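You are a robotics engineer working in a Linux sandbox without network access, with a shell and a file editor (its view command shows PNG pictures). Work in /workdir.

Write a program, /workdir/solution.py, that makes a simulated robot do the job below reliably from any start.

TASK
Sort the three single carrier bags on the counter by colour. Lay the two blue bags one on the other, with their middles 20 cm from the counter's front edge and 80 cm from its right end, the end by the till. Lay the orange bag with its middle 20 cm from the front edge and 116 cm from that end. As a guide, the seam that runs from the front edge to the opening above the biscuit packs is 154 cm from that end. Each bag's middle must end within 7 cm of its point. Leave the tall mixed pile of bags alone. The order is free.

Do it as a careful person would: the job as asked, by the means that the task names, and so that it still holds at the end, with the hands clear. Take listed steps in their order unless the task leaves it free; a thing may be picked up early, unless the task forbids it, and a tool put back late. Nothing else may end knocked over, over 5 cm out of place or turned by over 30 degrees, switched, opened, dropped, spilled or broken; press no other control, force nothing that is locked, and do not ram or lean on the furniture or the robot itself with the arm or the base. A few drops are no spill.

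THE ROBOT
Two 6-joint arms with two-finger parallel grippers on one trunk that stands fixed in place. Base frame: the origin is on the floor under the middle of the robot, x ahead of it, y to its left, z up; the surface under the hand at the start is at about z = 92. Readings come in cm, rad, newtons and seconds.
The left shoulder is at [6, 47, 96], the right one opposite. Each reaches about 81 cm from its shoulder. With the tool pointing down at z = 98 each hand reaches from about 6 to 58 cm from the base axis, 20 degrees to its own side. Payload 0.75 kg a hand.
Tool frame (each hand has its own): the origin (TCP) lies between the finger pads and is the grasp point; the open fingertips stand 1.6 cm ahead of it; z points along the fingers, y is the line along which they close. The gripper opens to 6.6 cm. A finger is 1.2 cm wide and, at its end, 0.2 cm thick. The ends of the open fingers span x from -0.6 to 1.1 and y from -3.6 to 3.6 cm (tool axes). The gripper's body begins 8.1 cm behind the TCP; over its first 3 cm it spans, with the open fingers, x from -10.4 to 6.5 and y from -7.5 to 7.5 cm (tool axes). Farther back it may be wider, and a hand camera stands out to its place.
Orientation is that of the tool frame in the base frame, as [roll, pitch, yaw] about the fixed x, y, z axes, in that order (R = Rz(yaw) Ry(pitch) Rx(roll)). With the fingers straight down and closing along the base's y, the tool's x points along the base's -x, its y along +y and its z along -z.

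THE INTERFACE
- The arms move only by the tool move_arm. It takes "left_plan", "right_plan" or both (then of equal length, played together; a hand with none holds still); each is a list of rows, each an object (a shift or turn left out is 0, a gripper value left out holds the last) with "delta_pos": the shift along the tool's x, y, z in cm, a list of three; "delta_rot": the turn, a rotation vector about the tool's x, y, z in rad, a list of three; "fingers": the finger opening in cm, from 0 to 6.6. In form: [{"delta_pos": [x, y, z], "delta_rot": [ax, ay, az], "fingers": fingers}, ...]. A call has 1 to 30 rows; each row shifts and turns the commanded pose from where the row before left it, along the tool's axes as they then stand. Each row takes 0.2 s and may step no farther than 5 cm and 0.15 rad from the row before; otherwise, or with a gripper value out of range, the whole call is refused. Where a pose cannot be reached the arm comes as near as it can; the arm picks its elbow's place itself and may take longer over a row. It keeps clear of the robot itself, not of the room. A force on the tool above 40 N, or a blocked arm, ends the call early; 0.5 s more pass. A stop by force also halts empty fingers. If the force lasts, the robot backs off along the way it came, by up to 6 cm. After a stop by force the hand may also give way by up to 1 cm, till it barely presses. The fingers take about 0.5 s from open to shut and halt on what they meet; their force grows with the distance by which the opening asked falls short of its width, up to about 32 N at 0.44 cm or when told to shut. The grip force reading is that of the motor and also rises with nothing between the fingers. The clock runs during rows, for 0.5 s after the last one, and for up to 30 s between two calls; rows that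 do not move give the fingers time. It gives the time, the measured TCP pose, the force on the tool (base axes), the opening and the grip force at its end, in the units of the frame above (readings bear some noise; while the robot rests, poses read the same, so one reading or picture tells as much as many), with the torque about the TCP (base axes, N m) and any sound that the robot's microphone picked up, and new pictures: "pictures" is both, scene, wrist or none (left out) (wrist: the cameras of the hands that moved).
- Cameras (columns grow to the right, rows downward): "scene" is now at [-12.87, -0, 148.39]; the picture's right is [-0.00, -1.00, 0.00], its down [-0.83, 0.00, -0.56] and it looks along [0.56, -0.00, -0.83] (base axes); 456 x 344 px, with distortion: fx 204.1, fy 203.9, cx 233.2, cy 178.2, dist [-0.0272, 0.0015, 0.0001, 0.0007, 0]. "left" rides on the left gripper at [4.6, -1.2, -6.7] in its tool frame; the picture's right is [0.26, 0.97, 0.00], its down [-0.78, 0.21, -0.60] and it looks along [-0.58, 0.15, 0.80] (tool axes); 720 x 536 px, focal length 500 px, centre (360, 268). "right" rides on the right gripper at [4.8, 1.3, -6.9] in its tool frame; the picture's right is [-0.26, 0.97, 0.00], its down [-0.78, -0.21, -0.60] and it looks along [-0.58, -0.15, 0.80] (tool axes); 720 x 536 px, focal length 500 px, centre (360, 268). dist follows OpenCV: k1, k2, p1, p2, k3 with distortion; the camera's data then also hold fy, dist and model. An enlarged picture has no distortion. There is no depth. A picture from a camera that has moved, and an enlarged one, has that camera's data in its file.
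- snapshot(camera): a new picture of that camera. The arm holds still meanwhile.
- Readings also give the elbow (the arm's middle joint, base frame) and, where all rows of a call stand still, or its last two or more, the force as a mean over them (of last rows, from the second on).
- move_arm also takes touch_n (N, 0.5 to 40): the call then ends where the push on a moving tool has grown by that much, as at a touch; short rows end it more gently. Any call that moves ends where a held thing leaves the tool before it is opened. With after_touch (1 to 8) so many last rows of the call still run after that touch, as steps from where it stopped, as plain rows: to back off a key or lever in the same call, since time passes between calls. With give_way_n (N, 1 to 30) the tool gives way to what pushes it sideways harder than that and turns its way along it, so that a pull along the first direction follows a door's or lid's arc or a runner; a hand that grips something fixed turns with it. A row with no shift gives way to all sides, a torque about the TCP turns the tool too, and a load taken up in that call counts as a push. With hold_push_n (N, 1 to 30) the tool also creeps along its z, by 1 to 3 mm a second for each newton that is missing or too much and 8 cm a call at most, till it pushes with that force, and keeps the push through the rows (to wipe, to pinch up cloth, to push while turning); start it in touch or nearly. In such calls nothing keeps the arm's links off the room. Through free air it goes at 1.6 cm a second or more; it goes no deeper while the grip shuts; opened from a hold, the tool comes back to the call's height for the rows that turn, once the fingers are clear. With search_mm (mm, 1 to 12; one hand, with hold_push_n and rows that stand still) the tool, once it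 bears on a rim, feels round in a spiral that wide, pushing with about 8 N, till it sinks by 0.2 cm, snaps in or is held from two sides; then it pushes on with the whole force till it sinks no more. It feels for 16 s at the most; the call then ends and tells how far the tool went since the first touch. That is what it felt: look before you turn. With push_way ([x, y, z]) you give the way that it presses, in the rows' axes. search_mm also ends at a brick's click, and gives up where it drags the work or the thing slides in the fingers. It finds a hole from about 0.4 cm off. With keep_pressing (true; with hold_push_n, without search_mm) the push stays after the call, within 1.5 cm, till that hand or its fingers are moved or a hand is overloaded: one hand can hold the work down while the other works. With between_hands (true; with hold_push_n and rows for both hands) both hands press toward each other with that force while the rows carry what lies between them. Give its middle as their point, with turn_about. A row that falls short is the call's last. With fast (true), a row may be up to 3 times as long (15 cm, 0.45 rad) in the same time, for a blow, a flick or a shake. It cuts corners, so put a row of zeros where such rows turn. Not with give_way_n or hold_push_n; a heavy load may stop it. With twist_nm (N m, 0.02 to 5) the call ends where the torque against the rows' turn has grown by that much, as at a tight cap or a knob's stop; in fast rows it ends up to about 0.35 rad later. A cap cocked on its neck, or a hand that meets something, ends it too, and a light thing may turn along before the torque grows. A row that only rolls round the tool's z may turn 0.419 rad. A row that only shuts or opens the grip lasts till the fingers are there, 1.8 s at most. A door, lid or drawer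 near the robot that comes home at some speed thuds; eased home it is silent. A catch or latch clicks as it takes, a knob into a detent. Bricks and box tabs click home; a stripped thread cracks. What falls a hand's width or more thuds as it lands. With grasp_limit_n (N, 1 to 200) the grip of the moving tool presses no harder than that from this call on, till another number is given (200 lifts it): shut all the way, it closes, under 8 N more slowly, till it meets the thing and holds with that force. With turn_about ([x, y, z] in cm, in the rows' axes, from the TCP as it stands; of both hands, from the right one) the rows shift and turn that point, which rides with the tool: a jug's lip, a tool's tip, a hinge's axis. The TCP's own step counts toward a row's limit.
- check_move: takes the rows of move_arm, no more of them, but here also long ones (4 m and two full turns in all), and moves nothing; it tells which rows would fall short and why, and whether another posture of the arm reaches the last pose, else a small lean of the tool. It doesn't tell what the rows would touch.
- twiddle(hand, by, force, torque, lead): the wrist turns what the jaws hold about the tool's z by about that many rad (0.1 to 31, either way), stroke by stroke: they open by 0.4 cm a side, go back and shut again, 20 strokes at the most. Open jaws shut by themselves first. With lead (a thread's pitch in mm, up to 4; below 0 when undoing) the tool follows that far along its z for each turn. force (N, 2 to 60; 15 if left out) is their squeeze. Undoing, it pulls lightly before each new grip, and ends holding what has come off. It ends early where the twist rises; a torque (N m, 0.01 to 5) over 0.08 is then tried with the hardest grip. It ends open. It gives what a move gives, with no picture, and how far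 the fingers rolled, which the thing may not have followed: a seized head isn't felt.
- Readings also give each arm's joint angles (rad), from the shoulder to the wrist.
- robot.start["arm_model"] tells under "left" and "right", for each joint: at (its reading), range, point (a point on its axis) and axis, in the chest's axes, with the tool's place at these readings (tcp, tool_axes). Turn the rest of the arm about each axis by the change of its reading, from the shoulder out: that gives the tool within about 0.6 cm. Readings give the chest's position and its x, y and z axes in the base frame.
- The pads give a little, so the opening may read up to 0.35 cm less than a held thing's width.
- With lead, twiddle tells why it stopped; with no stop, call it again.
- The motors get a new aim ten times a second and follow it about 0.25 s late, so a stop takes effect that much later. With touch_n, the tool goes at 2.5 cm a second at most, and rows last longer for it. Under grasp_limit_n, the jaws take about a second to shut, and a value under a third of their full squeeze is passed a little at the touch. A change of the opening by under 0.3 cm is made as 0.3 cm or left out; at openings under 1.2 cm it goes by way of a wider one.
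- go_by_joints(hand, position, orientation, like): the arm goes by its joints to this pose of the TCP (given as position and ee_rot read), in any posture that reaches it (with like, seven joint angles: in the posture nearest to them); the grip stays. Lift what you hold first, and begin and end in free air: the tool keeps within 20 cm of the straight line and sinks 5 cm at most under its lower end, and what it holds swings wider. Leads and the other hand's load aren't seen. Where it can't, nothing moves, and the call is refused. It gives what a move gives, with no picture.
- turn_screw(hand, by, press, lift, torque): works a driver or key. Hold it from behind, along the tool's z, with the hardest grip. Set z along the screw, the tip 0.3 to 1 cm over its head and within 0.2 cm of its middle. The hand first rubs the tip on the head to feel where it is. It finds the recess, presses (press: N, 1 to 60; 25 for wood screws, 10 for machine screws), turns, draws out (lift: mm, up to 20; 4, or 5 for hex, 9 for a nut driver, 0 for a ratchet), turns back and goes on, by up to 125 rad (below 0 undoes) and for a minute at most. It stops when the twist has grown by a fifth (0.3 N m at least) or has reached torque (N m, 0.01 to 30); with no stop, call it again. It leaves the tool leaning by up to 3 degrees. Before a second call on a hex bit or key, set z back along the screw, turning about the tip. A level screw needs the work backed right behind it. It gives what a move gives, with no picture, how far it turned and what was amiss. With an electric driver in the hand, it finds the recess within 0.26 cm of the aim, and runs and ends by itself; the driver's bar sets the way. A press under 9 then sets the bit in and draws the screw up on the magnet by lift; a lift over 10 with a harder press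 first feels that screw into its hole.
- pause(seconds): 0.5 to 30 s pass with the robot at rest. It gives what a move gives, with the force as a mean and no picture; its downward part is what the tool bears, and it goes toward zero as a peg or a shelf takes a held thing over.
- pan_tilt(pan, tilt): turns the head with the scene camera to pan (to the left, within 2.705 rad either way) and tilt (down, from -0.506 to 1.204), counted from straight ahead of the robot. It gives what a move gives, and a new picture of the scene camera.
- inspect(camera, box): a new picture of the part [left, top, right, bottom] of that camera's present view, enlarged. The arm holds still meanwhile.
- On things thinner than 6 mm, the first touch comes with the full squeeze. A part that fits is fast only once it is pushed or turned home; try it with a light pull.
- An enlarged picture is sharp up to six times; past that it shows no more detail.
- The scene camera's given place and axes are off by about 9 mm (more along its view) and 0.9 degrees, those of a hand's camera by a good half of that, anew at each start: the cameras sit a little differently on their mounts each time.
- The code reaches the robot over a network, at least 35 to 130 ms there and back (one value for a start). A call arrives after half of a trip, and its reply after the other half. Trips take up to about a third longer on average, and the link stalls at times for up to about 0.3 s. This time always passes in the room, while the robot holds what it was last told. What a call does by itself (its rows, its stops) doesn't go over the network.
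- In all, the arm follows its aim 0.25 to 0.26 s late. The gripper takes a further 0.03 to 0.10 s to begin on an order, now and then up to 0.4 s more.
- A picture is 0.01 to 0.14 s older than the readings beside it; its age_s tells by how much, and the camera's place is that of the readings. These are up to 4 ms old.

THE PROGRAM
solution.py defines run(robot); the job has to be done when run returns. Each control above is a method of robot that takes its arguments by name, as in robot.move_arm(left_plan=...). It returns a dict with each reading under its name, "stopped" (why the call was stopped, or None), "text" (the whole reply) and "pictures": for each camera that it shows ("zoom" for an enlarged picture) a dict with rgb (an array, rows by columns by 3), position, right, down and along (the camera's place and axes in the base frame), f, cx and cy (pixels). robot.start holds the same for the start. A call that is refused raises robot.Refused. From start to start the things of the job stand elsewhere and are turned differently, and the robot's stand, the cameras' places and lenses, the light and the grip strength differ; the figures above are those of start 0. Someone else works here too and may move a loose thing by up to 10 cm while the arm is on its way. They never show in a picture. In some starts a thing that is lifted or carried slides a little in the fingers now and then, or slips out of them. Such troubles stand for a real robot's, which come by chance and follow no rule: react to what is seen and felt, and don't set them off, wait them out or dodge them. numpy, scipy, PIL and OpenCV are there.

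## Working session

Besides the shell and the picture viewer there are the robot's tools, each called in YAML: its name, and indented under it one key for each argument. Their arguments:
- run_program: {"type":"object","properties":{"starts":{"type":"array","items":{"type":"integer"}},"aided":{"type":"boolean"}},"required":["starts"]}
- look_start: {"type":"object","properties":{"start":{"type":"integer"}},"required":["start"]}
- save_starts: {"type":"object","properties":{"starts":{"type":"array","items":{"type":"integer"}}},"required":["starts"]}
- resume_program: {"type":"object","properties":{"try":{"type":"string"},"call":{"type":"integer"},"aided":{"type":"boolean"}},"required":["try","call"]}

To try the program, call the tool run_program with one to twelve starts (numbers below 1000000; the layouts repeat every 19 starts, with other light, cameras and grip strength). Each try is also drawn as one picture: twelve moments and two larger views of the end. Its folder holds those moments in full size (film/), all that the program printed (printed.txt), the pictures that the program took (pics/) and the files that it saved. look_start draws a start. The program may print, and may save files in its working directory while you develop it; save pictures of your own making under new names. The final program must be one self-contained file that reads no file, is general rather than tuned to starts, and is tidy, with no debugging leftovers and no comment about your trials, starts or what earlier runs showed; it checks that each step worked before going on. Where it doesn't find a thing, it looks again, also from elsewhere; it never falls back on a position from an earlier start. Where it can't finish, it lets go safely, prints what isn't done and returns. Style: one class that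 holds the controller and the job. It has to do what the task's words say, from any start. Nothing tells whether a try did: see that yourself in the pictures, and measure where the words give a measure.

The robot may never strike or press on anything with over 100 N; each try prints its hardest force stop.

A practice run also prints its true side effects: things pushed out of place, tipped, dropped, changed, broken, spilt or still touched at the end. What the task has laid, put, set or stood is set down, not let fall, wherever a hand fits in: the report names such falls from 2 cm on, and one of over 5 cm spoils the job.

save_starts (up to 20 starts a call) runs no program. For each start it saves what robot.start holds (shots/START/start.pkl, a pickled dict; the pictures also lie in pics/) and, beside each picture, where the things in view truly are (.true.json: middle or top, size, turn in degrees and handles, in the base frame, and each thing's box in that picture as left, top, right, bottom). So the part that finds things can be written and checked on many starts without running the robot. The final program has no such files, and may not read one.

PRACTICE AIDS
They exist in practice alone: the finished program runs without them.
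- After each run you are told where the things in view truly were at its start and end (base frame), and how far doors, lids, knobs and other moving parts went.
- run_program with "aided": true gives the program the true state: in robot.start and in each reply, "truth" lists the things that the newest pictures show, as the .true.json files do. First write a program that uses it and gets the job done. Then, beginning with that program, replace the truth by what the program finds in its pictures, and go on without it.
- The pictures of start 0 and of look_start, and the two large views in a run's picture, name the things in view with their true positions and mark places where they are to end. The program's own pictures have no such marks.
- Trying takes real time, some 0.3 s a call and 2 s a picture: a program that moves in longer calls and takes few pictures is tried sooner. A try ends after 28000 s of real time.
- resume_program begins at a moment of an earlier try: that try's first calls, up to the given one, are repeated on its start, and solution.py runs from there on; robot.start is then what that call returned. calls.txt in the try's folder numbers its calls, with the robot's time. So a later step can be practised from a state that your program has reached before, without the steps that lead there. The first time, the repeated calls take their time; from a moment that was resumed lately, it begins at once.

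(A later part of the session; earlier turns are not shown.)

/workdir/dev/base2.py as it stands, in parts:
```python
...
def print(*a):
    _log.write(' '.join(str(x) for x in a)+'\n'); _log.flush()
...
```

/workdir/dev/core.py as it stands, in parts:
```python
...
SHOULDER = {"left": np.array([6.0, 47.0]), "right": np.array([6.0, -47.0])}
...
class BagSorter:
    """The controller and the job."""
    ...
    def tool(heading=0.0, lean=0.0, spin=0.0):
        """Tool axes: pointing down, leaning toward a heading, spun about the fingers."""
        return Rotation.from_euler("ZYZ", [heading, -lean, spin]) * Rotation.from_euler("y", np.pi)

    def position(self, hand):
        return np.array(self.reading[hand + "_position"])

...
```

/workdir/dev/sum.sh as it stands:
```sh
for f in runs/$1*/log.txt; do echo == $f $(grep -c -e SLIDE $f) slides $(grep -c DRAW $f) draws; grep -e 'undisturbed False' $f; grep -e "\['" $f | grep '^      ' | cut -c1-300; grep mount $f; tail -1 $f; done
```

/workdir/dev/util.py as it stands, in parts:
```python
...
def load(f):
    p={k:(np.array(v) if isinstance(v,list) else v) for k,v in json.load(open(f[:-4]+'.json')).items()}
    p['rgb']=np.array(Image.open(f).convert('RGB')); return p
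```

run_program:
  starts: [100,108,109,110,111,112,113,114,115,116,117,118]

```text
start 100: the program ran to its end; ended at 202 s after 105 calls; force stops 0; side effects: none; picture: runs/025_start100/film.png
truly, at the start (base frame, cm): carrier bag middle [58.0, -4.0, 92.1], its own corners [[39.4, 10.7, 92.1], [39.4, -18.7, 92.1], [73.4, -18.8, 92.1], [73.4, 10.7, 92.1]], 100% lying open; packing counter top [64.0, -42.5, 92.0], turned -90.0 degrees; carrier bag middle [60.0, -39.0, 92.1], its own corners [[41.1, -24.6, 92.1], [41.7, -54.1, 92.1], [75.6, -53.5, 92.1], [75.1, -24.0, 92.1]], 100% lying open; carrier bag middle [43.0, -74.0, 92.1], its own corners [[24.0, -59.8, 92.1], [24.8, -89.3, 92.1], [58.8, -88.3, 92.1], [58.0, -58.8, 92.1]], 100% lying open; stationery drawer middle [34.2, -41.5, 82.8], slid to 0.0 (shut 0.0, open 25.0)
truly, at the end (base frame, cm): carrier bag middle [43.6, -3.4, 92.1], its own corners [[23.8, 9.6, 92.1], [26.4, -19.8, 92.1], [60.3, -16.7, 92.1], [57.6, 12.7, 92.1]], 100% lying open; packing counter top [64.0, -42.5, 92.0], turned -90.0 degrees; carrier bag middle [44.4, -36.7, 92.1], its own corners [[26.5, -21.2, 92.1], [25.2, -50.6, 92.1], [59.2, -52.1, 92.1], [60.4, -22.6, 92.1]], 100% lying open; carrier bag middle [43.7, -41.8, 92.3], its own corners [[25.3, -26.8, 92.3], [24.9, -56.1, 92.1], [58.9, -56.7, 92.1], [59.3, -27.3, 92.3]], 100% lying open
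truly, parts that move: stationery drawer slides from 0 (shut) to 250 (open) mm: 0 at the start, 0 to 0 on the way, 0 at the end; spares drawer slides from 0 (shut) to 250 (open) mm: 0 at the start, 0 to 0 on the way, 0 at the end; cleaning drawer slides from 0 (shut) to 250 (open) mm: 0 at the start, 0 to 0 on the way, 0 at the end
Done: the blue bags lie stacked in their place and the orange bag in its own.

start 108: the program ran to its end; ended at 199 s after 104 calls; force stops 0; side effects: none; picture: runs/025_start108/film.png
truly, at the start (base frame, cm): carrier bag middle [63.0, 1.0, 92.1], its own corners [[44.4, 15.7, 92.1], [44.4, -13.7, 92.1], [78.4, -13.8, 92.1], [78.4, 15.7, 92.1]], 100% lying open; packing counter top [69.0, -37.5, 92.0], turned -90.0 degrees; carrier bag middle [65.0, -34.0, 92.1], its own corners [[46.1, -19.6, 92.1], [46.7, -49.1, 92.1], [80.6, -48.5, 92.1], [80.1, -19.0, 92.1]], 100% lying open; carrier bag middle [48.0, -69.0, 92.1], its own corners [[29.0, -54.8, 92.1], [29.8, -84.3, 92.1], [63.8, -83.3, 92.1], [63.0, -53.8, 92.1]], 100% lying open; spares drawer middle [39.2, 9.0, 82.8], slid to 0.0 (shut 0.0, open 25.0); stationery drawer middle [39.2, -36.5, 82.8], slid to 0.0 (shut 0.0, open 25.0)
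truly, at the end (base frame, cm): carrier bag middle [49.0, 1.5, 92.1], its own corners [[29.4, 14.9, 92.1], [31.5, -14.5, 92.1], [65.4, -12.1, 92.1], [63.3, 17.4, 92.1]], 100% lying open; packing counter top [69.0, -37.5, 92.0], turned -90.0 degrees; carrier bag middle [49.5, -32.4, 92.1], its own corners [[31.2, -17.3, 92.1], [30.6, -46.8, 92.1], [64.6, -47.4, 92.1], [65.2, -17.9, 92.1]], 100% lying open; carrier bag middle [49.5, -37.4, 92.3], its own corners [[30.9, -22.7, 92.3], [30.9, -52.0, 92.1], [64.9, -52.2, 92.2], [64.9, -22.7, 92.3]], 100% lying open
truly, parts that move: spares drawer slides from 0 (shut) to 250 (open) mm: 0 at the start, 0 to 0 on the way, 0 at the end; stationery drawer slides from 0 (shut) to 250 (open) mm: 0 at the start, 0 to 0 on the way, 0 at the end; cleaning drawer slides from 0 (shut) to 250 (open) mm: 0 at the start, 0 to 0 on the way, 0 at the end
Done: the blue bags lie stacked in their place and the orange bag in its own.

start 109: the program ran to its end; ended at 189 s after 97 calls; force stops 0; side effects: none; picture: runs/025_start109/film.png
truly, at the start (base frame, cm): carrier bag middle [58.0, 1.0, 92.1], its own corners [[39.4, 15.7, 92.1], [39.4, -13.8, 92.1], [73.4, -13.8, 92.1], [73.4, 15.7, 92.1]], 100% lying open; packing counter top [64.0, -37.5, 92.0], turned -90.0 degrees; carrier bag middle [60.0, -34.0, 92.1], its own corners [[41.1, -19.6, 92.1], [41.6, -49.1, 92.1], [75.6, -48.5, 92.1], [75.1, -19.0, 92.1]], 100% lying open; carrier bag middle [43.0, -69.0, 92.1], its own corners [[24.0, -54.8, 92.1], [24.8, -84.3, 92.1], [58.8, -83.3, 92.1], [58.0, -53.8, 92.1]], 100% lying open; spares drawer middle [34.2, 9.0, 82.8], slid to 0.0 (shut 0.0, open 25.0); stationery drawer middle [34.2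, -36.5, 82.8], slid to 0.0 (shut 0.0, open 25.0)
truly, at the end (base frame, cm): carrier bag middle [45.5, 1.4, 92.1], its own corners [[26.2, 15.2, 92.1], [27.6, -14.3, 92.1], [61.6, -12.6, 92.1], [60.2, 16.8, 92.1]], 100% lying open; packing counter top [64.0, -37.5, 92.0], turned -90.0 degrees; carrier bag middle [43.9, -32.3, 92.1], its own corners [[25.2, -17.7, 92.1], [25.4, -47.2, 92.1], [59.4, -46.9, 92.1], [59.2, -17.5, 92.1]], 100% lying open; carrier bag middle [44.5, -37.1, 92.3], its own corners [[25.8, -22.6, 92.3], [26.0, -51.8, 92.1], [60.0, -51.8, 92.1], [59.8, -22.3, 92.3]], 100% lying open
truly, parts that move: spares drawer slides from 0 (shut) to 250 (open) mm: 0 at the start, 0 to 0 on the way, 0 at the end; stationery drawer slides from 0 (shut) to 250 (open) mm: 0 at the start, 0 to 0 on the way, 0 at the end; cleaning drawer slides from 0 (shut) to 250 (open) mm: 0 at the start, 0 to 0 on the way, 0 at the end
Done: the blue bags lie stacked in their place and the orange bag in its own.

start 110: the program ran to its end; ended at 185 s after 97 calls; force stops 0; side effects: none; picture: runs/025_start110/film.png
truly, at the start (base frame, cm): carrier bag middle [63.0, 6.0, 92.1], its own corners [[44.4, 20.7, 92.1], [44.4, -8.7, 92.1], [78.4, -8.8, 92.1], [78.4, 20.7, 92.1]], 100% lying open; packing counter top [69.0, -32.5, 92.0], turned -90.0 degrees; carrier bag middle [65.0, -29.0, 92.1], its own corners [[46.1, -14.6, 92.1], [46.7, -44.1, 92.1], [80.6, -43.5, 92.1], [80.1, -14.0, 92.1]], 100% lying open; carrier bag middle [48.0, -64.0, 92.1], its own corners [[29.0, -49.8, 92.1], [29.8, -79.3, 92.1], [63.8, -78.3, 92.1], [63.0, -48.8, 92.1]], 100% lying open; stationery drawer middle [39.2, -31.5, 82.8], slid to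 0.0 (shut 0.0, open 25.0); spares drawer middle [39.2, 14.0, 82.8], slid to 0.0 (shut 0.0, open 25.0)
truly, at the end (base frame, cm): carrier bag middle [49.9, 6.3, 92.1], its own corners [[31.5, 21.3, 92.1], [31.0, -8.2, 92.1], [65.0, -8.7, 92.1], [65.5, 20.8, 92.1]], 100% lying open; packing counter top [69.0, -32.5, 92.0], turned -90.0 degrees; carrier bag middle [48.8, -26.9, 92.1], its own corners [[29.9, -12.6, 92.1], [30.5, -42.1, 92.1], [64.5, -41.4, 92.1], [63.9, -11.9, 92.1]], 100% lying open; carrier bag middle [48.7, -32.0, 92.3], its own corners [[29.5, -18.2, 92.3], [30.6, -47.3, 92.1], [64.3, -46.2, 92.1], [63.4, -16.7, 92.3]], 100% lying open
truly, parts that move: stationery drawer slides from 0 (shut) to 250 (open) mm: 0 at the start, 0 to 0 on the way, 0 at the end; spares drawer slides from 0 (shut) to 250 (open) mm: 0 at the start, 0 to 0 on the way, 0 at the end; cleaning drawer slides from 0 (shut) to 250 (open) mm: 0 at the start, 0 to 0 on the way, 0 at the end
Done: the blue bags lie stacked in their place and the orange bag in its own.

start 111: the program ran to its end; ended at 192 s after 97 calls; force stops 0; side effects: none; picture: runs/025_start111/film.png
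truly, at the start (base frame, cm): carrier bag middle [58.0, 1.0, 92.1], its own corners [[39.4, 15.7, 92.1], [39.4, -13.8, 92.1], [73.4, -13.8, 92.1], [73.4, 15.7, 92.1]], 100% lying open; packing counter top [64.0, -37.5, 92.0], turned -90.0 degrees; carrier bag middle [60.0, -34.0, 92.1], its own corners [[41.1, -19.6, 92.1], [41.6, -49.1, 92.1], [75.6, -48.5, 92.1], [75.1, -19.0, 92.1]], 100% lying open; carrier bag middle [43.0, -69.0, 92.1], its own corners [[24.0, -54.8, 92.1], [24.8, -84.3, 92.1], [58.8, -83.3, 92.1], [58.0, -53.8, 92.1]], 100% lying open; stationery drawer middle [34.2, -36.5, 82.8], slid to 0.0 (shut 0.0, open 25.0)
truly, at the end (base frame, cm): carrier bag middle [45.9, 1.3, 92.1], its own corners [[25.9, 14.2, 92.1], [28.8, -15.2, 92.1], [62.6, -11.9, 92.1], [59.8, 17.5, 92.1]], 100% lying open; packing counter top [64.0, -37.5, 92.0], turned -90.0 degrees; carrier bag middle [44.3, -33.1, 92.1], its own corners [[25.6, -18.4, 92.1], [25.9, -47.9, 92.1], [59.7, -47.8, 92.1], [59.6, -18.3, 92.1]], 100% lying open; carrier bag middle [44.1, -35.6, 92.3], its own corners [[25.2, -21.3, 92.3], [25.8, -50.7, 92.3], [59.8, -50.1, 92.3], [59.2, -20.6, 92.3]], 100% lying open
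truly, parts that move: stationery drawer slides from 0 (shut) to 250 (open) mm: 0 at the start, 0 to 0 on the way, 0 at the end; spares drawer slides from 0 (shut) to 250 (open) mm: 0 at the start, 0 to 0 on the way, 0 at the end; cleaning drawer slides from 0 (shut) to 250 (open) mm: 0 at the start, 0 to 0 on the way, 0 at the end
Done: the blue bags lie stacked in their place and the orange bag in its own.

start 112: the program ran to its end; ended at 184 s after 97 calls; force stops 0; side effects: none; picture: runs/025_start112/film.png
truly, at the start (base frame, cm): carrier bag middle [58.0, -4.0, 92.1], its own corners [[39.4, 10.7, 92.1], [39.4, -18.8, 92.1], [73.4, -18.8, 92.1], [73.4, 10.7, 92.1]], 100% lying open; packing counter top [64.0, -42.5, 92.0], turned -90.0 degrees; carrier bag middle [60.0, -39.0, 92.1], its own corners [[41.1, -24.6, 92.1], [41.6, -54.1, 92.1], [75.6, -53.5, 92.1], [75.1, -24.0, 92.1]], 100% lying open; carrier bag middle [43.0, -74.0, 92.1], its own corners [[24.0, -59.8, 92.1], [24.8, -89.3, 92.1], [58.8, -88.3, 92.1], [58.0, -58.8, 92.1]], 100% lying open; stationery drawer middle [34.2, -41.5, 82.8], slid to 0.0 (shut 0.0, open 25.0)
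truly, at the end (base frame, cm): carrier bag middle [45.3, -3.8, 92.1], its own corners [[25.9, 9.9, 92.1], [27.6, -19.6, 92.1], [61.5, -17.6, 92.1], [59.9, 11.8, 92.1]], 100% lying open; packing counter top [64.0, -42.5, 92.0], turned -90.0 degrees; carrier bag middle [44.0, -37.1, 92.1], its own corners [[24.7, -23.2, 92.1], [26.1, -52.7, 92.1], [60.1, -51.1, 92.1], [58.7, -21.6, 92.1]], 100% lying open; carrier bag middle [44.1, -41.9, 92.3], its own corners [[24.7, -28.5, 92.3], [26.3, -57.4, 92.1], [60.2, -55.8, 92.1], [58.6, -26.3, 92.3]], 100% lying open
truly, parts that move: stationery drawer slides from 0 (shut) to 250 (open) mm: 0 at the start, 0 to 0 on the way, 0 at the end; spares drawer slides from 0 (shut) to 250 (open) mm: 0 at the start, 0 to 0 on the way, 0 at the end; cleaning drawer slides from 0 (shut) to 250 (open) mm: 0 at the start, 0 to 0 on the way, 0 at the end
Done: the blue bags lie stacked in their place and the orange bag in its own.

start 113: the program ran to its end; ended at 183 s after 97 calls; force stops 0; side effects: none; picture: runs/025_start113/film.png
truly, at the start (base frame, cm): carrier bag middle [58.0, 1.0, 92.1], its own corners [[39.4, 15.7, 92.1], [39.4, -13.7, 92.1], [73.4, -13.8, 92.1], [73.4, 15.7, 92.1]], 100% lying open; packing counter top [64.0, -37.5, 92.0], turned -90.0 degrees; carrier bag middle [60.0, -34.0, 92.1], its own corners [[41.1, -19.6, 92.1], [41.7, -49.1, 92.1], [75.6, -48.5, 92.1], [75.1, -19.0, 92.1]], 100% lying open; carrier bag middle [43.0, -69.0, 92.1], its own corners [[24.0, -54.8, 92.1], [24.8, -84.3, 92.1], [58.8, -83.3, 92.1], [58.0, -53.8, 92.1]], 100% lying open; stationery drawer middle [34.2, -36.5, 82.8], slid to 0.0 (shut 0.0, open 25.0)
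truly, at the end (base frame, cm): carrier bag middle [44.8, 1.0, 92.1], its own corners [[26.3, 15.8, 92.1], [26.2, -13.7, 92.1], [60.2, -13.8, 92.1], [60.3, 15.7, 92.1]], 100% lying open; packing counter top [64.0, -37.5, 92.0], turned -90.0 degrees; carrier bag middle [44.4, -33.0, 92.1], its own corners [[26.2, -17.9, 92.1], [25.4, -47.3, 92.1], [59.4, -48.2, 92.1], [60.1, -18.7, 92.1]], 100% lying open; carrier bag middle [43.4, -37.6, 92.3], its own corners [[24.2, -23.8, 92.3], [25.5, -52.9, 92.1], [59.4, -51.7, 92.2], [58.1, -22.2, 92.3]], 100% lying open
truly, parts that move: stationery drawer slides from 0 (shut) to 250 (open) mm: 0 at the start, 0 to 0 on the way, 0 at the end; spares drawer slides from 0 (shut) to 250 (open) mm: 0 at the start, 0 to 0 on the way, 0 at the end; cleaning drawer slides from 0 (shut) to 250 (open) mm: 0 at the start, 0 to 0 on the way, 0 at the end
Done: the blue bags lie stacked in their place and the orange bag in its own.

start 114: the program ran to its end; ended at 182 s after 97 calls; force stops 0; side effects: none; picture: runs/025_start114/film.png
truly, at the start (base frame, cm): carrier bag middle [58.0, 6.0, 92.1], its own corners [[39.4, 20.7, 92.1], [39.4, -8.8, 92.1], [73.4, -8.8, 92.1], [73.4, 20.7, 92.1]], 100% lying open; packing counter top [64.0, -32.5, 92.0], turned -90.0 degrees; carrier bag middle [60.0, -29.0, 92.1], its own corners [[41.1, -14.6, 92.1], [41.6, -44.1, 92.1], [75.6, -43.5, 92.1], [75.1, -14.0, 92.1]], 100% lying open; carrier bag middle [43.0, -64.0, 92.1], its own corners [[24.0, -49.8, 92.1], [24.8, -79.3, 92.1], [58.8, -78.3, 92.1], [58.0, -48.8, 92.1]], 100% lying open; spares drawer middle [34.2, 14.0, 82.8], slid to 0.0 (shut 0.0, open 25.0); stationery drawer middle [34.2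, -31.5, 82.8], slid to 0.0 (shut 0.0, open 25.0)
truly, at the end (base frame, cm): carrier bag middle [45.0, 6.3, 92.1], its own corners [[25.2, 19.5, 92.1], [27.6, -9.9, 92.1], [61.5, -7.2, 92.1], [59.1, 22.2, 92.1]], 100% lying open; packing counter top [64.0, -32.5, 92.0], turned -90.0 degrees; carrier bag middle [44.6, -27.5, 92.1], its own corners [[27.6, -11.0, 92.1], [24.6, -40.2, 92.1], [58.4, -43.7, 92.1], [61.4, -14.3, 92.1]], 100% lying open; carrier bag middle [43.4, -31.7, 92.3], its own corners [[25.4, -16.2, 92.3], [24.2, -45.5, 92.1], [58.0, -47.1, 92.2], [59.4, -17.6, 92.3]], 100% lying open
truly, parts that move: spares drawer slides from 0 (shut) to 250 (open) mm: 0 at the start, 0 to 0 on the way, 0 at the end; stationery drawer slides from 0 (shut) to 250 (open) mm: 0 at the start, 0 to 0 on the way, 0 at the end; cleaning drawer slides from 0 (shut) to 250 (open) mm: 0 at the start, 0 to 0 on the way, 0 at the end
Done: the blue bags lie stacked in their place and the orange bag in its own.

start 115: the program ran to its end; ended at 13 s after 14 calls; force stops 1, the hardest at 40 N; side effects: none; picture: runs/025_start115/film.png
truly, at the start (base frame, cm): carrier bag middle [58.0, 1.0, 92.1], its own corners [[39.4, 15.7, 92.1], [39.4, -13.7, 92.1], [73.4, -13.8, 92.1], [73.4, 15.7, 92.1]], 100% lying open; packing counter top [64.0, -37.5, 92.0], turned -90.0 degrees; carrier bag middle [60.0, -34.0, 92.1], its own corners [[41.1, -19.6, 92.1], [41.7, -49.1, 92.1], [75.6, -48.5, 92.1], [75.1, -19.0, 92.1]], 100% lying open; carrier bag middle [43.0, -69.0, 92.1], its own corners [[24.0, -54.8, 92.1], [24.8, -84.3, 92.1], [58.8, -83.3, 92.1], [58.0, -53.8, 92.1]], 100% lying open; spares drawer middle [34.2, 9.0,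 82.8], slid to 0.0 (shut 0.0, open 25.0); stationery drawer middle [34.2, -36.5, 82.8], slid to 0.0 (shut 0.0, open 25.0)
truly, at the end (base frame, cm): carrier bag middle [58.0, 1.0, 92.1], its own corners [[39.4, 15.7, 92.1], [39.4, -13.7, 92.1], [73.4, -13.8, 92.1], [73.4, 15.7, 92.1]], 100% lying open; packing counter top [64.0, -37.5, 92.0], turned -90.0 degrees; carrier bag middle [60.0, -34.0, 92.1], its own corners [[41.1, -19.6, 92.1], [41.7, -49.1, 92.1], [75.6, -48.5, 92.1], [75.1, -19.0, 92.1]], 100% lying open; carrier bag middle [43.0, -69.0, 92.1], its own corners [[24.0, -54.8, 92.1], [24.8, -84.3, 92.1], [58.8, -83.3, 92.1], [58.0, -53.8, 92.1]], 100% lying open; spares drawer middle [34.2, 9.0, 82.8], slid to 0.0 (shut 0.0, open 25.0)
truly, parts that move: spares drawer slides from 0 (shut) to 250 (open) mm: 0 at the start, 0 to 0 on the way, 0 at the end; stationery drawer slides from 0 (shut) to 250 (open) mm: 0 at the start, 0 to 0 on the way, 0 at the end
The bags are not sorted: the left arm can't get clear of the counter.
The left hand may not be clear: the left arm can't get clear of the counter.

start 116: the program ran to its end; ended at 241 s after 132 calls; force stops 0; side effects: none; picture: runs/025_start116/film.png
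truly, at the start (base frame, cm): carrier bag middle [58.0, 1.0, 92.1], its own corners [[39.4, 15.7, 92.1], [39.4, -13.7, 92.1], [73.4, -13.8, 92.1], [73.4, 15.7, 92.1]], 100% lying open; packing counter top [64.0, -37.5, 92.0], turned -90.0 degrees; carrier bag middle [60.0, -34.0, 92.1], its own corners [[41.1, -19.6, 92.1], [41.7, -49.1, 92.1], [75.6, -48.5, 92.1], [75.1, -19.0, 92.1]], 100% lying open; carrier bag middle [43.0, -69.0, 92.1], its own corners [[24.0, -54.8, 92.1], [24.8, -84.3, 92.1], [58.8, -83.3, 92.1], [58.0, -53.8, 92.1]], 100% lying open; spares drawer middle [34.2, 9.0, 82.8], slid to 0.0 (shut 0.0, open 25.0); stationery drawer middle [34.2, -36.5, 82.8], slid to 0.0 (shut 0.0, open 25.0)
truly, at the end (base frame, cm): carrier bag middle [44.2, 0.9, 92.1], its own corners [[26.2, 16.4, 92.1], [25.0, -13.1, 92.1], [59.0, -14.4, 92.1], [60.1, 15.1, 92.1]], 100% lying open; packing counter top [64.0, -37.5, 92.0], turned -90.0 degrees; carrier bag middle [45.6, -32.0, 92.1], its own corners [[28.5, -15.5, 92.1], [25.6, -44.8, 92.1], [59.4, -48.3, 92.1], [62.4, -18.9, 92.1]], 100% lying open; carrier bag middle [44.6, -36.6, 92.3], its own corners [[26.8, -21.1, 92.3], [25.4, -50.2, 92.1], [59.2, -52.1, 92.2], [60.7, -22.6, 92.3]], 100% lying open
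truly, parts that move: spares drawer slides from 0 (shut) to 250 (open) mm: 0 at the start, 0 to 0 on the way, 0 at the end; stationery drawer slides from 0 (shut) to 250 (open) mm: 0 at the start, 0 to 0 on the way, 0 at the end; cleaning drawer slides from 0 (shut) to 250 (open) mm: 0 at the start, 0 to 0 on the way, 0 at the end
Done: the blue bags lie stacked in their place and the orange bag in its own.

start 117: the program ran to its end; ended at 184 s after 97 calls; force stops 0; side effects: none; picture: runs/025_start117/film.png
truly, at the start (base frame, cm): carrier bag middle [58.0, 1.0, 92.1], its own corners [[39.4, 15.7, 92.1], [39.4, -13.7, 92.1], [73.4, -13.8, 92.1], [73.4, 15.7, 92.1]], 100% lying open; packing counter top [64.0, -37.5, 92.0], turned -90.0 degrees; carrier bag middle [60.0, -34.0, 92.1], its own corners [[41.1, -19.6, 92.1], [41.7, -49.1, 92.1], [75.6, -48.5, 92.1], [75.1, -19.0, 92.1]], 100% lying open; carrier bag middle [43.0, -69.0, 92.1], its own corners [[24.0, -54.8, 92.1], [24.8, -84.3, 92.1], [58.8, -83.3, 92.1], [58.0, -53.8, 92.1]], 100% lying open; spares drawer middle [34.2, 9.0, 82.8], slid to 0.0 (shut 0.0, open 25.0); stationery drawer middle [34.2, -36.5, 82.8], slid to 0.0 (shut 0.0, open 25.0)
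truly, at the end (base frame, cm): carrier bag middle [45.1, 1.5, 92.1], its own corners [[25.8, 15.4, 92.1], [27.3, -14.1, 92.1], [61.2, -12.4, 92.1], [59.8, 17.0, 92.1]], 100% lying open; packing counter top [64.0, -37.5, 92.0], turned -90.0 degrees; carrier bag middle [44.2, -31.6, 92.1], its own corners [[25.2, -17.3, 92.1], [25.9, -46.8, 92.1], [59.9, -46.0, 92.1], [59.2, -16.5, 92.1]], 100% lying open; carrier bag middle [44.7, -36.7, 92.3], its own corners [[26.0, -22.2, 92.3], [26.2, -51.4, 92.1], [60.2, -51.4, 92.1], [60.0, -21.9, 92.3]], 100% lying open
truly, parts that move: spares drawer slides from 0 (shut) to 250 (open) mm: 0 at the start, 0 to 0 on the way, 0 at the end; stationery drawer slides from 0 (shut) to 250 (open) mm: 0 at the start, 0 to 0 on the way, 0 at the end; cleaning drawer slides from 0 (shut) to 250 (open) mm: 0 at the start, 0 to 0 on the way, 0 at the end
Done: the blue bags lie stacked in their place and the orange bag in its own.

start 118: the program ran to its end; ended at 210 s after 104 calls; force stops 0; side effects: none; picture: runs/025_start118/film.png
truly, at the start (base frame, cm): carrier bag middle [58.0, -4.0, 92.1], its own corners [[39.4, 10.7, 92.1], [39.4, -18.8, 92.1], [73.4, -18.8, 92.1], [73.4, 10.7, 92.1]], 100% lying open; packing counter top [64.0, -42.5, 92.0], turned -90.0 degrees; carrier bag middle [60.0, -39.0, 92.1], its own corners [[41.1, -24.6, 92.1], [41.6, -54.1, 92.1], [75.6, -53.5, 92.1], [75.1, -24.0, 92.1]], 100% lying open; carrier bag middle [43.0, -74.0, 92.1], its own corners [[24.0, -59.8, 92.1], [24.8, -89.3, 92.1], [58.8, -88.3, 92.1], [58.0, -58.8, 92.1]], 100% lying open; stationery drawer middle [34.2, -41.5, 82.8], slid to 0.0 (shut 0.0, open 25.0)
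truly, at the end (base frame, cm): carrier bag middle [44.5, -4.2, 92.1], its own corners [[25.6, 10.2, 92.1], [26.1, -19.2, 92.1], [60.1, -18.7, 92.1], [59.6, 10.8, 92.1]], 100% lying open; packing counter top [64.0, -42.5, 92.0], turned -90.0 degrees; carrier bag middle [44.6, -37.6, 92.1], its own corners [[26.5, -22.3, 92.1], [25.6, -51.8, 92.1], [59.6, -52.7, 92.1], [60.4, -23.3, 92.1]], 100% lying open; carrier bag middle [44.4, -42.2, 92.3], its own corners [[25.9, -27.2, 92.3], [25.6, -56.5, 92.1], [59.5, -57.2, 92.2], [59.9, -27.7, 92.3]], 100% lying open
truly, parts that move: stationery drawer slides from 0 (shut) to 250 (open) mm: 0 at the start, 0 to 0 on the way, 0 at the end; spares drawer slides from 0 (shut) to 250 (open) mm: 0 at the start, 0 to 0 on the way, 0 at the end; cleaning drawer slides from 0 (shut) to 250 (open) mm: 0 at the start, 0 to 0 on the way, 0 at the end
Done: the blue bags lie stacked in their place and the orange bag in its own.
```

```bash
cd /workdir && cat runs/025_start115/log.txt; cat runs/025_start115/calls.txt | cut -c1-260; bash dev/sum.sh 025
```

```text
      l [ 32.  47. 128.] -> [ 29.8   2.  108.6] F [-3.4, 8.2, -6.2] op 6.6 stopped in row 2 (left hand): the force on the tool passed its limit at 40 N (the readings are from after the stop); the commanded pose is now the measured one ['stops so far: 1, the hardest at 40 N', 'stopped in row 2 (left hand): the force on the tool passed its limit at 40 N (the readings are from after the stop); the commanded pose is now the measured one']
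      l [ 32.  47. 128.] -> [ 29.8   1.9 108.6] F [-3.1, 7.8, -5.4] op 6.6  ['left hand out of reach, approached as far as the arm can: row 1 (row 1: joint 3, 5 at its end (1 is at the shoulder); short by 3.8 cm and 0.052 rad)', 'stops so far: 1, the hardest at 40 N']
      l [ 32.  47. 128.] -> [ 29.7   1.9 108.6] F [-2.8, 6.4, -4.3] op 6.6  ['left hand out of reach, approached as far as the arm can: row 1 (row 1: joint 3, 5 at its end (1 is at the shoulder); short by 3.8 cm and 0.052 rad)', 'stops so far: 1, the hardest at 40 N']
      l [ 32.  47. 128.] -> [ 29.7   1.9 108.6] F [-2.1, 7.0, -3.9] op 6.6  ['left hand out of reach, approached as far as the arm can: row 1 (row 1: joint 3, 5 at its end (1 is at the shoulder); short by 3.7 cm and 0.052 rad)', 'stops so far: 1, the hardest at 40 N']
      l [ 32.  47. 128.] -> [ 29.7   1.9 108.6] F [-1.7, 5.7, -4.5] op 6.6  ['left hand out of reach, approached as far as the arm can: row 1 (row 1: joint 3, 5 at its end (1 is at the shoulder); short by 3.8 cm and 0.052 rad)', 'stops so far: 1, the hardest at 40 N']
      l [ 29.7   1.9 108.6] -> [ 29.7   1.9 108.6] F [-2.2, 5.2, -4.2] op 6.6  ['stops so far: 1, the hardest at 40 N']
      l [ 32.  47. 128.] -> [ 29.7   1.9 108.6] F [-1.7, 5.0, -4.2] op 6.6  ['left hand out of reach, approached as far as the arm can: row 1 (row 1: joint 3, 5 at its end (1 is at the shoulder); short by 3.9 cm and 0.052 rad)', 'stops so far: 1, the hardest at 40 N']
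      l [ 32.  47. 128.] -> [ 29.7   1.9 108.6] F [-2.5, 5.0, -3.9] op 6.6  ['left hand out of reach, approached as far as the arm can: row 1 (row 1: joint 3, 5 at its end (1 is at the shoulder); short by 3.9 cm and 0.052 rad)', 'stops so far: 1, the hardest at 40 N']
      l [ 32.  47. 128.] -> [ 29.7   1.9 108.5] F [-1.8, 3.8, -3.7] op 6.6  ['left hand out of reach, approached as far as the arm can: row 1 (row 1: joint 3, 5 at its end (1 is at the shoulder); short by 3.8 cm and 0.052 rad)', 'stops so far: 1, the hardest at 40 N']
      l [ 32.  47. 128.] -> [ 29.7   1.9 108.5] F [-2.1, 4.2, -2.9] op 6.6  ['left hand out of reach, approached as far as the arm can: row 1 (row 1: joint 3, 5 at its end (1 is at the shoulder); short by 3.9 cm and 0.052 rad)', 'stops so far: 1, the hardest at 40 N']
      l [ 32.  47. 128.] -> [ 29.7   1.9 108.5] F [-1.1, 3.6, -3.4] op 6.6  ['left hand out of reach, approached as far as the arm can: row 1 (row 1: joint 3, 5 at its end (1 is at the shoulder); short by 3.6 cm and 0.052 rad)', 'stops so far: 1, the hardest at 40 N']
      l [ 32.  47. 128.] -> [ 29.7   1.9 108.5] F [-1.0, 3.8, -2.6] op 6.6  ['left hand out of reach, approached as far as the arm can: row 1 (row 1: joint 3, 5 at its end (1 is at the shoulder); short by 3.8 cm and 0.052 rad)', 'stops so far: 1, the hardest at 40 N']
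      r [ 34.  -37.  113.5] -> [ 34.  -37.  113.5] F [2.2, -0.2, 1.8] op 6.6  ['stops so far: 1, the hardest at 40 N']
      r [ 32. -47. 128.] -> [ 32.1 -47.  128. ] F [6.9, 1.8, 12.9] op 6.6  ['stops so far: 1, the hardest at 40 N']
1 1.3 s move_arm
2 2.0 s move_arm
3 2.8 s move_arm
4 3.6 s move_arm
5 4.4 s move_arm
6 5.2 s move_arm
7 6.0 s move_arm
8 6.8 s move_arm
9 7.6 s move_arm
10 8.4 s move_arm
11 9.2 s move_arm
12 9.9 s move_arm
13 10.7 s move_arm
14 12.7 s move_arm
== runs/025_start100/log.txt 11 slides 1 draws
mount [-0.5  0.6  0.2] [0.3 0.9 0.7] edge 23.375 0.2 {'blue': '(43.5 -39.5 0)', 'orange': '(43.4 -3.5 0)'}
LOOK t=202 orange(42.5 -3.4 5) lower(43.3 -36.9 -2) upper(43.0 -41.7 -1)  
== runs/025_start108/log.txt 11 slides 1 draws
mount [-0.2 -0.2  0.1] [-0.4  0.1 -0.7] edge 28.5 0.0 {'blue': '(48.5 -35.1 0)', 'orange': '(48.5 0.9 0)'}
LOOK t=199 orange(47.8 1.5 4) lower(48.2 -32.3 -1) upper(48.6 -37.6 -0)  
== runs/025_start109/log.txt 10 slides 1 draws
mount [-0.1 -0.6 -0.1] [-0.2  0.5  2.9] edge 23.375 -0.1 {'blue': '(43.3 -35.0 -0)', 'orange': '(43.4 1.0 -0)'}
LOOK t=189 orange(44.2 1.2 3) lower(42.6 -32.4 0) upper(43.6 -37.5 0)  
== runs/025_start110/log.txt 10 slides 1 draws
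mount [0.4 0.2 0.4] [ 0.3 -0.7 -0.9] edge 28.25 -0.5 {'blue': '(48.0 -30.0 -0)', 'orange': '(48.3 6.0 -0)'}
LOOK t=184 orange(48.5 6.2 -1) lower(47.6 -27.2 1) upper(47.5 -32.3 2)  
== runs/025_start111/log.txt 10 slides 1 draws
mount [ 0.2 -0.1  0.7] [ 0.2  0.2 -0.6] edge 23.375 0.0 {'blue': '(43.4 -35.1 0)', 'orange': '(43.4 0.9 0)'}
LOOK t=192 orange(44.7 1.2 6) lower(42.8 -33.2 0) upper(43.3 -36.0 1)  
== runs/025_start112/log.txt 10 slides 1 draws
mount [ 0.3 -0.3  0. ] [-0.8 -0.9 -0.7] edge 23.125 0.0 {'blue': '(43.1 -40.0 0)', 'orange': '(43.1 -4.0 0)'}
LOOK t=184 orange(44.3 -3.9 3) lower(42.9 -37.4 3) upper(43.1 -42.1 3)  
== runs/025_start113/log.txt 10 slides 1 draws
mount [-1.  -0.7 -0.1] [-0.8  0.2  1.1] edge 23.375 -0.5 {'blue': '(43.1 -35.3 -0)', 'orange': '(43.4 0.7 -0)'}
LOOK t=183 orange(43.7 1.0 -0) lower(43.2 -33.3 -1) upper(42.6 -37.8 2)  
== runs/025_start114/log.txt 10 slides 1 draws
mount [-0.4 -0.2  1. ] [-0.1  0.  -0.4] edge 22.875 0.1 {'blue': '(42.9 -30.0 0)', 'orange': '(42.9 6.0 0)'}
LOOK t=182 orange(43.8 6.1 5) lower(43.5 -27.4 -6) upper(42.2 -31.8 -3)  
== runs/025_start115/log.txt 0 slides 0 draws
      l [ 32.  47. 128.] -> [ 29.8   2.  108.6] F [-3.4, 8.2, -6.2] op 6.6 stopped in row 2 (left hand): the force on the tool passed its limit at 40 N (the readings are from after the stop); the commanded pose is now the measured one ['stops so far: 1, the hardest at 40 N', 'stopped in row 2 (left 
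      l [ 32.  47. 128.] -> [ 29.8   1.9 108.6] F [-3.1, 7.8, -5.4] op 6.6  ['left hand out of reach, approached as far as the arm can: row 1 (row 1: joint 3, 5 at its end (1 is at the shoulder); short by 3.8 cm and 0.052 rad)', 'stops so far: 1, the hardest at 40 N']
      l [ 32.  47. 128.] -> [ 29.7   1.9 108.6] F [-2.8, 6.4, -4.3] op 6.6  ['left hand out of reach, approached as far as the arm can: row 1 (row 1: joint 3, 5 at its end (1 is at the shoulder); short by 3.8 cm and 0.052 rad)', 'stops so far: 1, the hardest at 40 N']
      l [ 32.  47. 128.] -> [ 29.7   1.9 108.6] F [-2.1, 7.0, -3.9] op 6.6  ['left hand out of reach, approached as far as the arm can: row 1 (row 1: joint 3, 5 at its end (1 is at the shoulder); short by 3.7 cm and 0.052 rad)', 'stops so far: 1, the hardest at 40 N']
      l [ 32.  47. 128.] -> [ 29.7   1.9 108.6] F [-1.7, 5.7, -4.5] op 6.6  ['left hand out of reach, approached as far as the arm can: row 1 (row 1: joint 3, 5 at its end (1 is at the shoulder); short by 3.8 cm and 0.052 rad)', 'stops so far: 1, the hardest at 40 N']
      l [ 29.7   1.9 108.6] -> [ 29.7   1.9 108.6] F [-2.2, 5.2, -4.2] op 6.6  ['stops so far: 1, the hardest at 40 N']
      l [ 32.  47. 128.] -> [ 29.7   1.9 108.6] F [-1.7, 5.0, -4.2] op 6.6  ['left hand out of reach, approached as far as the arm can: row 1 (row 1: joint 3, 5 at its end (1 is at the shoulder); short by 3.9 cm and 0.052 rad)', 'stops so far: 1, the hardest at 40 N']
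      l [ 32.  47. 128.] -> [ 29.7   1.9 108.6] F [-2.5, 5.0, -3.9] op 6.6  ['left hand out of reach, approached as far as the arm can: row 1 (row 1: joint 3, 5 at its end (1 is at the shoulder); short by 3.9 cm and 0.052 rad)', 'stops so far: 1, the hardest at 40 N']
      l [ 32.  47. 128.] -> [ 29.7   1.9 108.5] F [-1.8, 3.8, -3.7] op 6.6  ['left hand out of reach, approached as far as the arm can: row 1 (row 1: joint 3, 5 at its end (1 is at the shoulder); short by 3.8 cm and 0.052 rad)', 'stops so far: 1, the hardest at 40 N']
      l [ 32.  47. 128.] -> [ 29.7   1.9 108.5] F [-2.1, 4.2, -2.9] op 6.6  ['left hand out of reach, approached as far as the arm can: row 1 (row 1: joint 3, 5 at its end (1 is at the shoulder); short by 3.9 cm and 0.052 rad)', 'stops so far: 1, the hardest at 40 N']
      l [ 32.  47. 128.] -> [ 29.7   1.9 108.5] F [-1.1, 3.6, -3.4] op 6.6  ['left hand out of reach, approached as far as the arm can: row 1 (row 1: joint 3, 5 at its end (1 is at the shoulder); short by 3.6 cm and 0.052 rad)', 'stops so far: 1, the hardest at 40 N']
      l [ 32.  47. 128.] -> [ 29.7   1.9 108.5] F [-1.0, 3.8, -2.6] op 6.6  ['left hand out of reach, approached as far as the arm can: row 1 (row 1: joint 3, 5 at its end (1 is at the shoulder); short by 3.8 cm and 0.052 rad)', 'stops so far: 1, the hardest at 40 N']
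      r [ 34.  -37.  113.5] -> [ 34.  -37.  113.5] F [2.2, -0.2, 1.8] op 6.6  ['stops so far: 1, the hardest at 40 N']
      r [ 32. -47. 128.] -> [ 32.1 -47.  128. ] F [6.9, 1.8, 12.9] op 6.6  ['stops so far: 1, the hardest at 40 N']
      r [ 32. -47. 128.] -> [ 32.1 -47.  128. ] F [6.9, 1.8, 12.9] op 6.6  ['stops so far: 1, the hardest at 40 N']
== runs/025_start116/log.txt 15 slides 1 draws
mount [0.4 0.2 0. ] [0.2 0.4 0. ] edge 23.25 0.0 {'blue': '(43.2 -35.0 0)', 'orange': '(43.2 1.0 0)'}
LOOK t=240 orange(42.9 1.0 -2) lower(44.3 -32.0 -6) upper(43.4 -36.7 -3)  
== runs/025_start117/log.txt 10 slides 1 draws
mount [ 0.3  0.6 -0.2] [-1.4 -1.3  1. ] edge 23.25 0.0 {'blue': '(43.2 -34.8 0)', 'orange': '(43.2 1.3 0)'}
LOOK t=184 orange(43.9 1.6 3) lower(43.0 -31.8 2) upper(43.6 -36.7 0)  
== runs/025_start118/log.txt 11 slides 1 draws
mount [-0.1 -0.2  0.6] [ 0.8  0.1 -0.5] edge 23.25 -0.1 {'blue': '(43.2 -40.3 -0)', 'orange': '(43.2 -4.3 -0)'}
LOOK t=210 orange(43.2 -4.3 1) lower(43.2 -37.7 -2) upper(43.4 -42.6 -1)  
```

View /workdir/runs/025_start115/film.png

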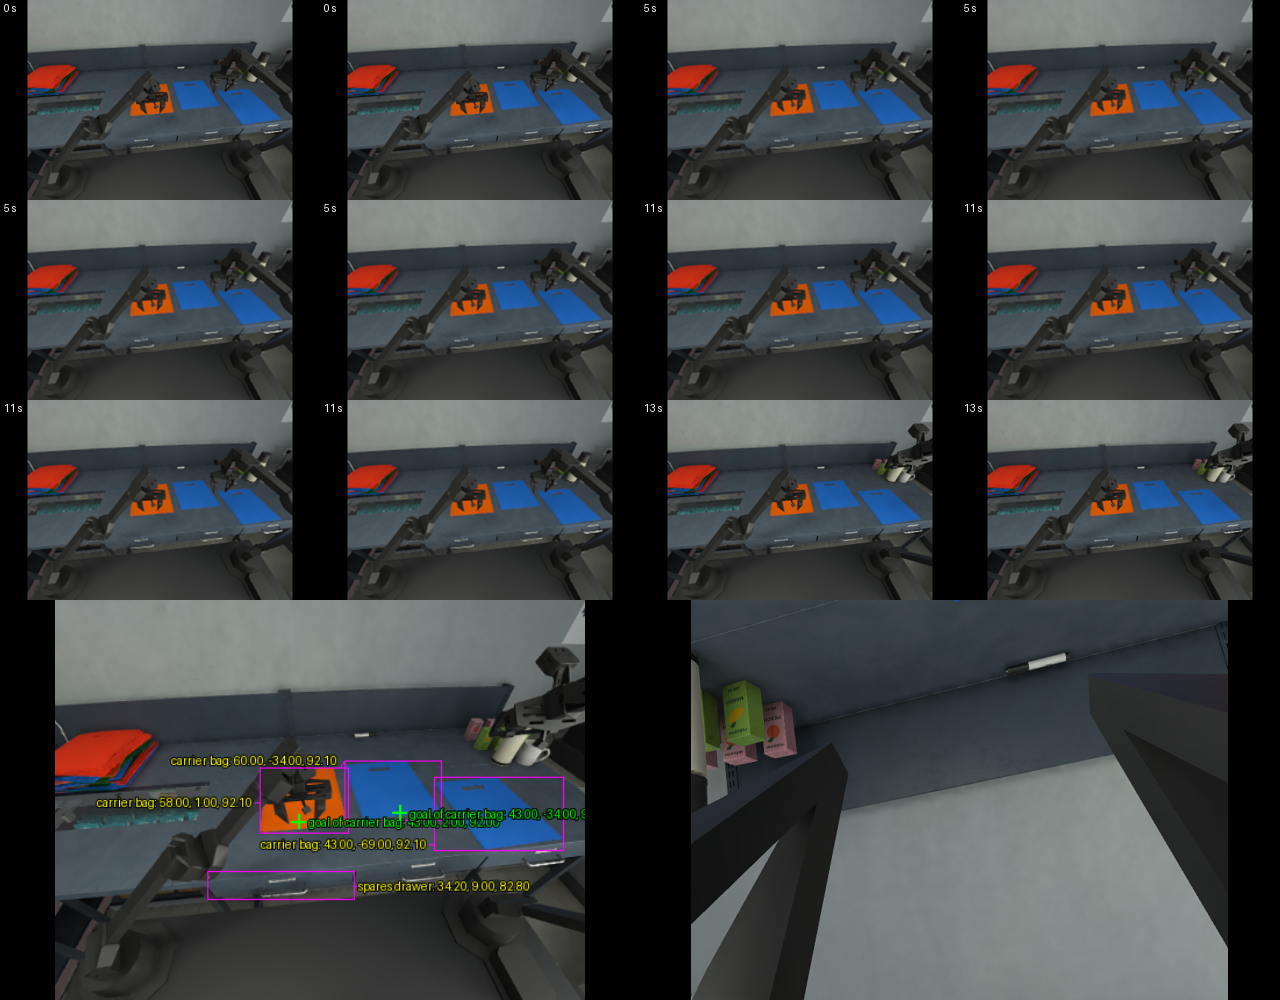

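save_starts:
  starts: [115]

```text
shots/115: start.pkl, pics/000_scene.true.json, pics/000_right.true.json, pics/000_left.true.json
```

```bash
cd /workdir && cat dev/kin.py; python3 - <<'EOF'
import pickle,glob,numpy as np
np.set_printoptions(suppress=True,precision=2,linewidth=200)
s=pickle.load(open('shots/115/start.pkl','rb'))
print(s['text']); print(s['arm_model']['left'])
rows=[]
for d in sorted(glob.glob('shots/*'),key=lambda x:int(x.split('/')[1])):
    s=pickle.load(open(d+'/start.pkl','rb'))
    rows.append(np.r_[int(d.split('/')[1]),s['left_position'],s['left_joint angles'] if 'left_joint angles' in s else s['left_joint_angles'],s['right_position']])
rows=np.array(rows); print(rows[np.argsort(rows[:,7])][[0,1,2,3,4,5,6,7,-1]])
print(rows.min(0),rows.max(0))
EOF
```

```text
import numpy as np, pickle
from scipy.spatial.transform import Rotation as Rot
from scipy.optimize import least_squares
S=pickle.load(open('/workdir/shots/0/start.pkl','rb'))
def fk(h,q,pts=False):
    m=S['arm_model'][h]; R=np.eye(3); t=np.zeros(3); P=[]
    for a,p,q0,qi in zip(m['axis'],m['point'],m['at'],q):
        p=np.array(p); P.append(R@p+t+[0,0,96])
        Ri=Rot.from_rotvec(np.array(a)*(qi-q0)).as_matrix()
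        t=t+R@(p-Ri@p); R=R@Ri
    out=(R@m['tcp']+t+[0,0,96],R@np.array(m['tool_axes']).T)
    return out+(P,) if pts else out
def ik(h,p,R,q0):
    rg=np.array(S['arm_model'][h]['range']); idx=[0,1,3,4,5,6]
    def full(x): q=np.zeros(7); q[idx]=x; return q
    def f(x):
        pp,RR=fk(h,full(x)); return np.r_[pp-p,20*Rot.from_matrix(RR@R.T).as_rotvec()]
    r=least_squares(f,np.clip(np.array(q0)[idx],rg[idx,0]+1e-3,rg[idx,1]-1e-3),bounds=(rg[idx,0],rg[idx,1]),max_nfev=40)
    return full(r.x),np.linalg.norm(r.fun)
def down(yaw=0.0, lean=0.0):
    return Rot.from_euler('z',yaw).as_matrix()@Rot.from_euler('y',-lean).as_matrix()@np.diag([-1.,1,-1])
def tilted(psi,th,sg):
    return Rot.from_euler('z',psi).as_matrix()@Rot.from_euler('y',-th).as_matrix()@down(sg*np.pi/2)
def path(h,p0,R0,p1,R1,q,n=6):
    rv=Rot.from_matrix(R0.T@R1).as_rotvec(); e=0
    for i in range(1,n+1):
        q,ei=ik(h,np.array(p0)+(np.array(p1)-p0)*i/n,R0@Rot.from_rotvec(rv*i/n).as_matrix(),q); e=max(e,ei)
    return q,e
if __name__=='__main__':
    h='right'; p0,R0=fk(h,S['arm_model'][h]['at'])
    for y in (-56,-64,-72,-80):
        q1,e=path(h,p0,R0,[19,y,93],down(np.pi/2),S['arm_model'][h]['at'])
        print('y',y,'vertical',q1.round(2),round(e,1))
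        for psi in (0,30,60):
            for th in (45,):
                q,e=path(h,np.array([19,y,93.]),down(np.pi/2),[19,y,93],tilted(np.radians(psi),np.radians(th),1),q1)
                P=fk(h,q,True)[2]
                print('   psi',psi,'th',th,q.round(2),'err',round(e,1),'elbow',P[3].round(0),'wrist',P[5].round(0))
time: 0.0
left_position: [29.05, 0.77, 107.15]
left_ee_rot: [3.128, -0.007, -3.142]
left_contact_force: [-0.7, 1.8, -1.6]
left_ft_torque: [0.31, 0.15, -0.05]
left_opening: 6.6
left_finger_force: 0.0
left_joint angles: [1.108, 0.845, 0.0, 0.178, 0.0, 2.136, 1.107]
left_elbow: [17.81, 23.4, 111.49]
right_position: [34.05, -37.04, 113.55]
right_ee_rot: [-3.138, -0.009, -3.14]
right_contact_force: [-1.0, 0.4, -1.1]
right_ft_torque: [0.04, -0.04, 0.0]
right_opening: 6.6
right_finger_force: 0.1
right_joint angles: [0.342, -0.171, 0.0, 1.508, 0.0, 1.813, 0.339]
right_elbow: [6.69, -46.7, 126.6]
chest position: [-0.0, -0.0, 96.0]
chest axes: [[1.0, 0.0, 0.0], [0.0, 1.0, 0.0], [0.0, 0.0, 1.0]]
head pan, tilt: [-0.117, 0.761]
{'at': [1.10794, 0.84422, 0.0, 0.17802, 0.00087, 2.13576, 1.10671], 'range': [[-3.05433, 3.05433], [-1.81514, 1.22173], [0.0, 0.0], [0.03491, 3.10669], [-3.05433, 3.05433], [-1.8326, 2.19911], [-3.05433, 3.05433]], 'point': [[6.0, 47.0, -4.8], [6.0, 47.0, 0.0], [6.0, 47.0, 0.0], [17.78, 23.39, 15.48], [25.4, 8.12, 25.91], [29.21, 0.49, 31.12], [29.12, 0.64, 20.65]], 'axis': [[0.0, 0.0, -1.0], [0.8948, 0.4465, 0.0], [0.0, 0.0, 0.0], [0.8948, 0.4465, 0.0], [-0.381, 0.7635, -0.5214], [0.895, 0.4461, -0.0007], [0.008, -0.0144, 0.9999]], 'slides': [False, False, False, False, False, False, False], 'tcp': [29.05, 0.78, 11.15], 'tool_axes': [[-1.0, 0.0008, 0.0072], [0.0009, 0.9999, 0.0144], [-0.0072, 0.0144, -0.9999]]}
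[[ 12.    29.03   0.76 107.28   1.11   0.84   0.     0.18   0.     2.13   1.11  30.11 -29.02 115.32]
 [115.    29.05   0.77 107.15   1.11   0.84   0.     0.18   0.     2.14   1.11  34.05 -37.04 113.55]
 [218.    29.04   0.79 107.54   1.11   0.81   0.     0.22   0.     2.11   1.11  34.18 -37.03 113.58]
 [201.    28.99   0.84 107.33   1.11   0.8    0.     0.27   0.     2.09   1.11  29.24 -29.97 116.21]
 [230.    29.04   0.96 107.57   1.11   0.78   0.     0.28   0.     2.08   1.1   27.37 -22.45 113.75]
 [  3.    29.08   0.96 107.62   1.1    0.76   0.     0.32   0.     2.06   1.1   31.57 -27.5  113.83]
 [225.    29.07   1.23 107.68   1.1    0.72   0.     0.4    0.     2.02   1.1   34.09 -37.59 107.67]
 [219.    29.01   1.5  107.41   1.1    0.7    0.     0.46   0.     2.     1.1   32.97 -35.42 111.31]
 [  8.    39.54  47.02 103.63  -0.    -0.07   0.     1.73   0.     1.49  -0.    25.63 -33.11 118.28]]
[  0.    28.34   0.76 103.63  -0.    -0.35   0.     0.18  -0.     1.49  -0.01  24.93 -43.68 107.56] [239.    39.71  47.09 115.83   1.11   0.84   0.     1.73   0.     2.14   1.11  40.82 -19.19 119.01]
```

```bash
cd /workdir && cat dev/core.py > solution.py && cat >> solution.py <<'EOF'

def run(robot):
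    s = BagSorter(robot)
    for hand in SHOULDER:
        print(hand, s.reading[hand + "_joint angles"])
        s.reading = robot.go_by_joints(hand=hand, position=[*(SHOULDER[hand] + [26, 0]).tolist(), 128], orientation=s.tool(lean=0.8).as_euler("xyz").tolist(), like=s.reading[hand + "_joint angles"])
        print(s.reading["time"], s.reading["stopped"], s.position(hand), s.reading[hand + "_ee_rot"], s.reading[hand + "_joint angles"])
    print(s.reading["text"][-300:])
EOF
```

```text
(no output)
```

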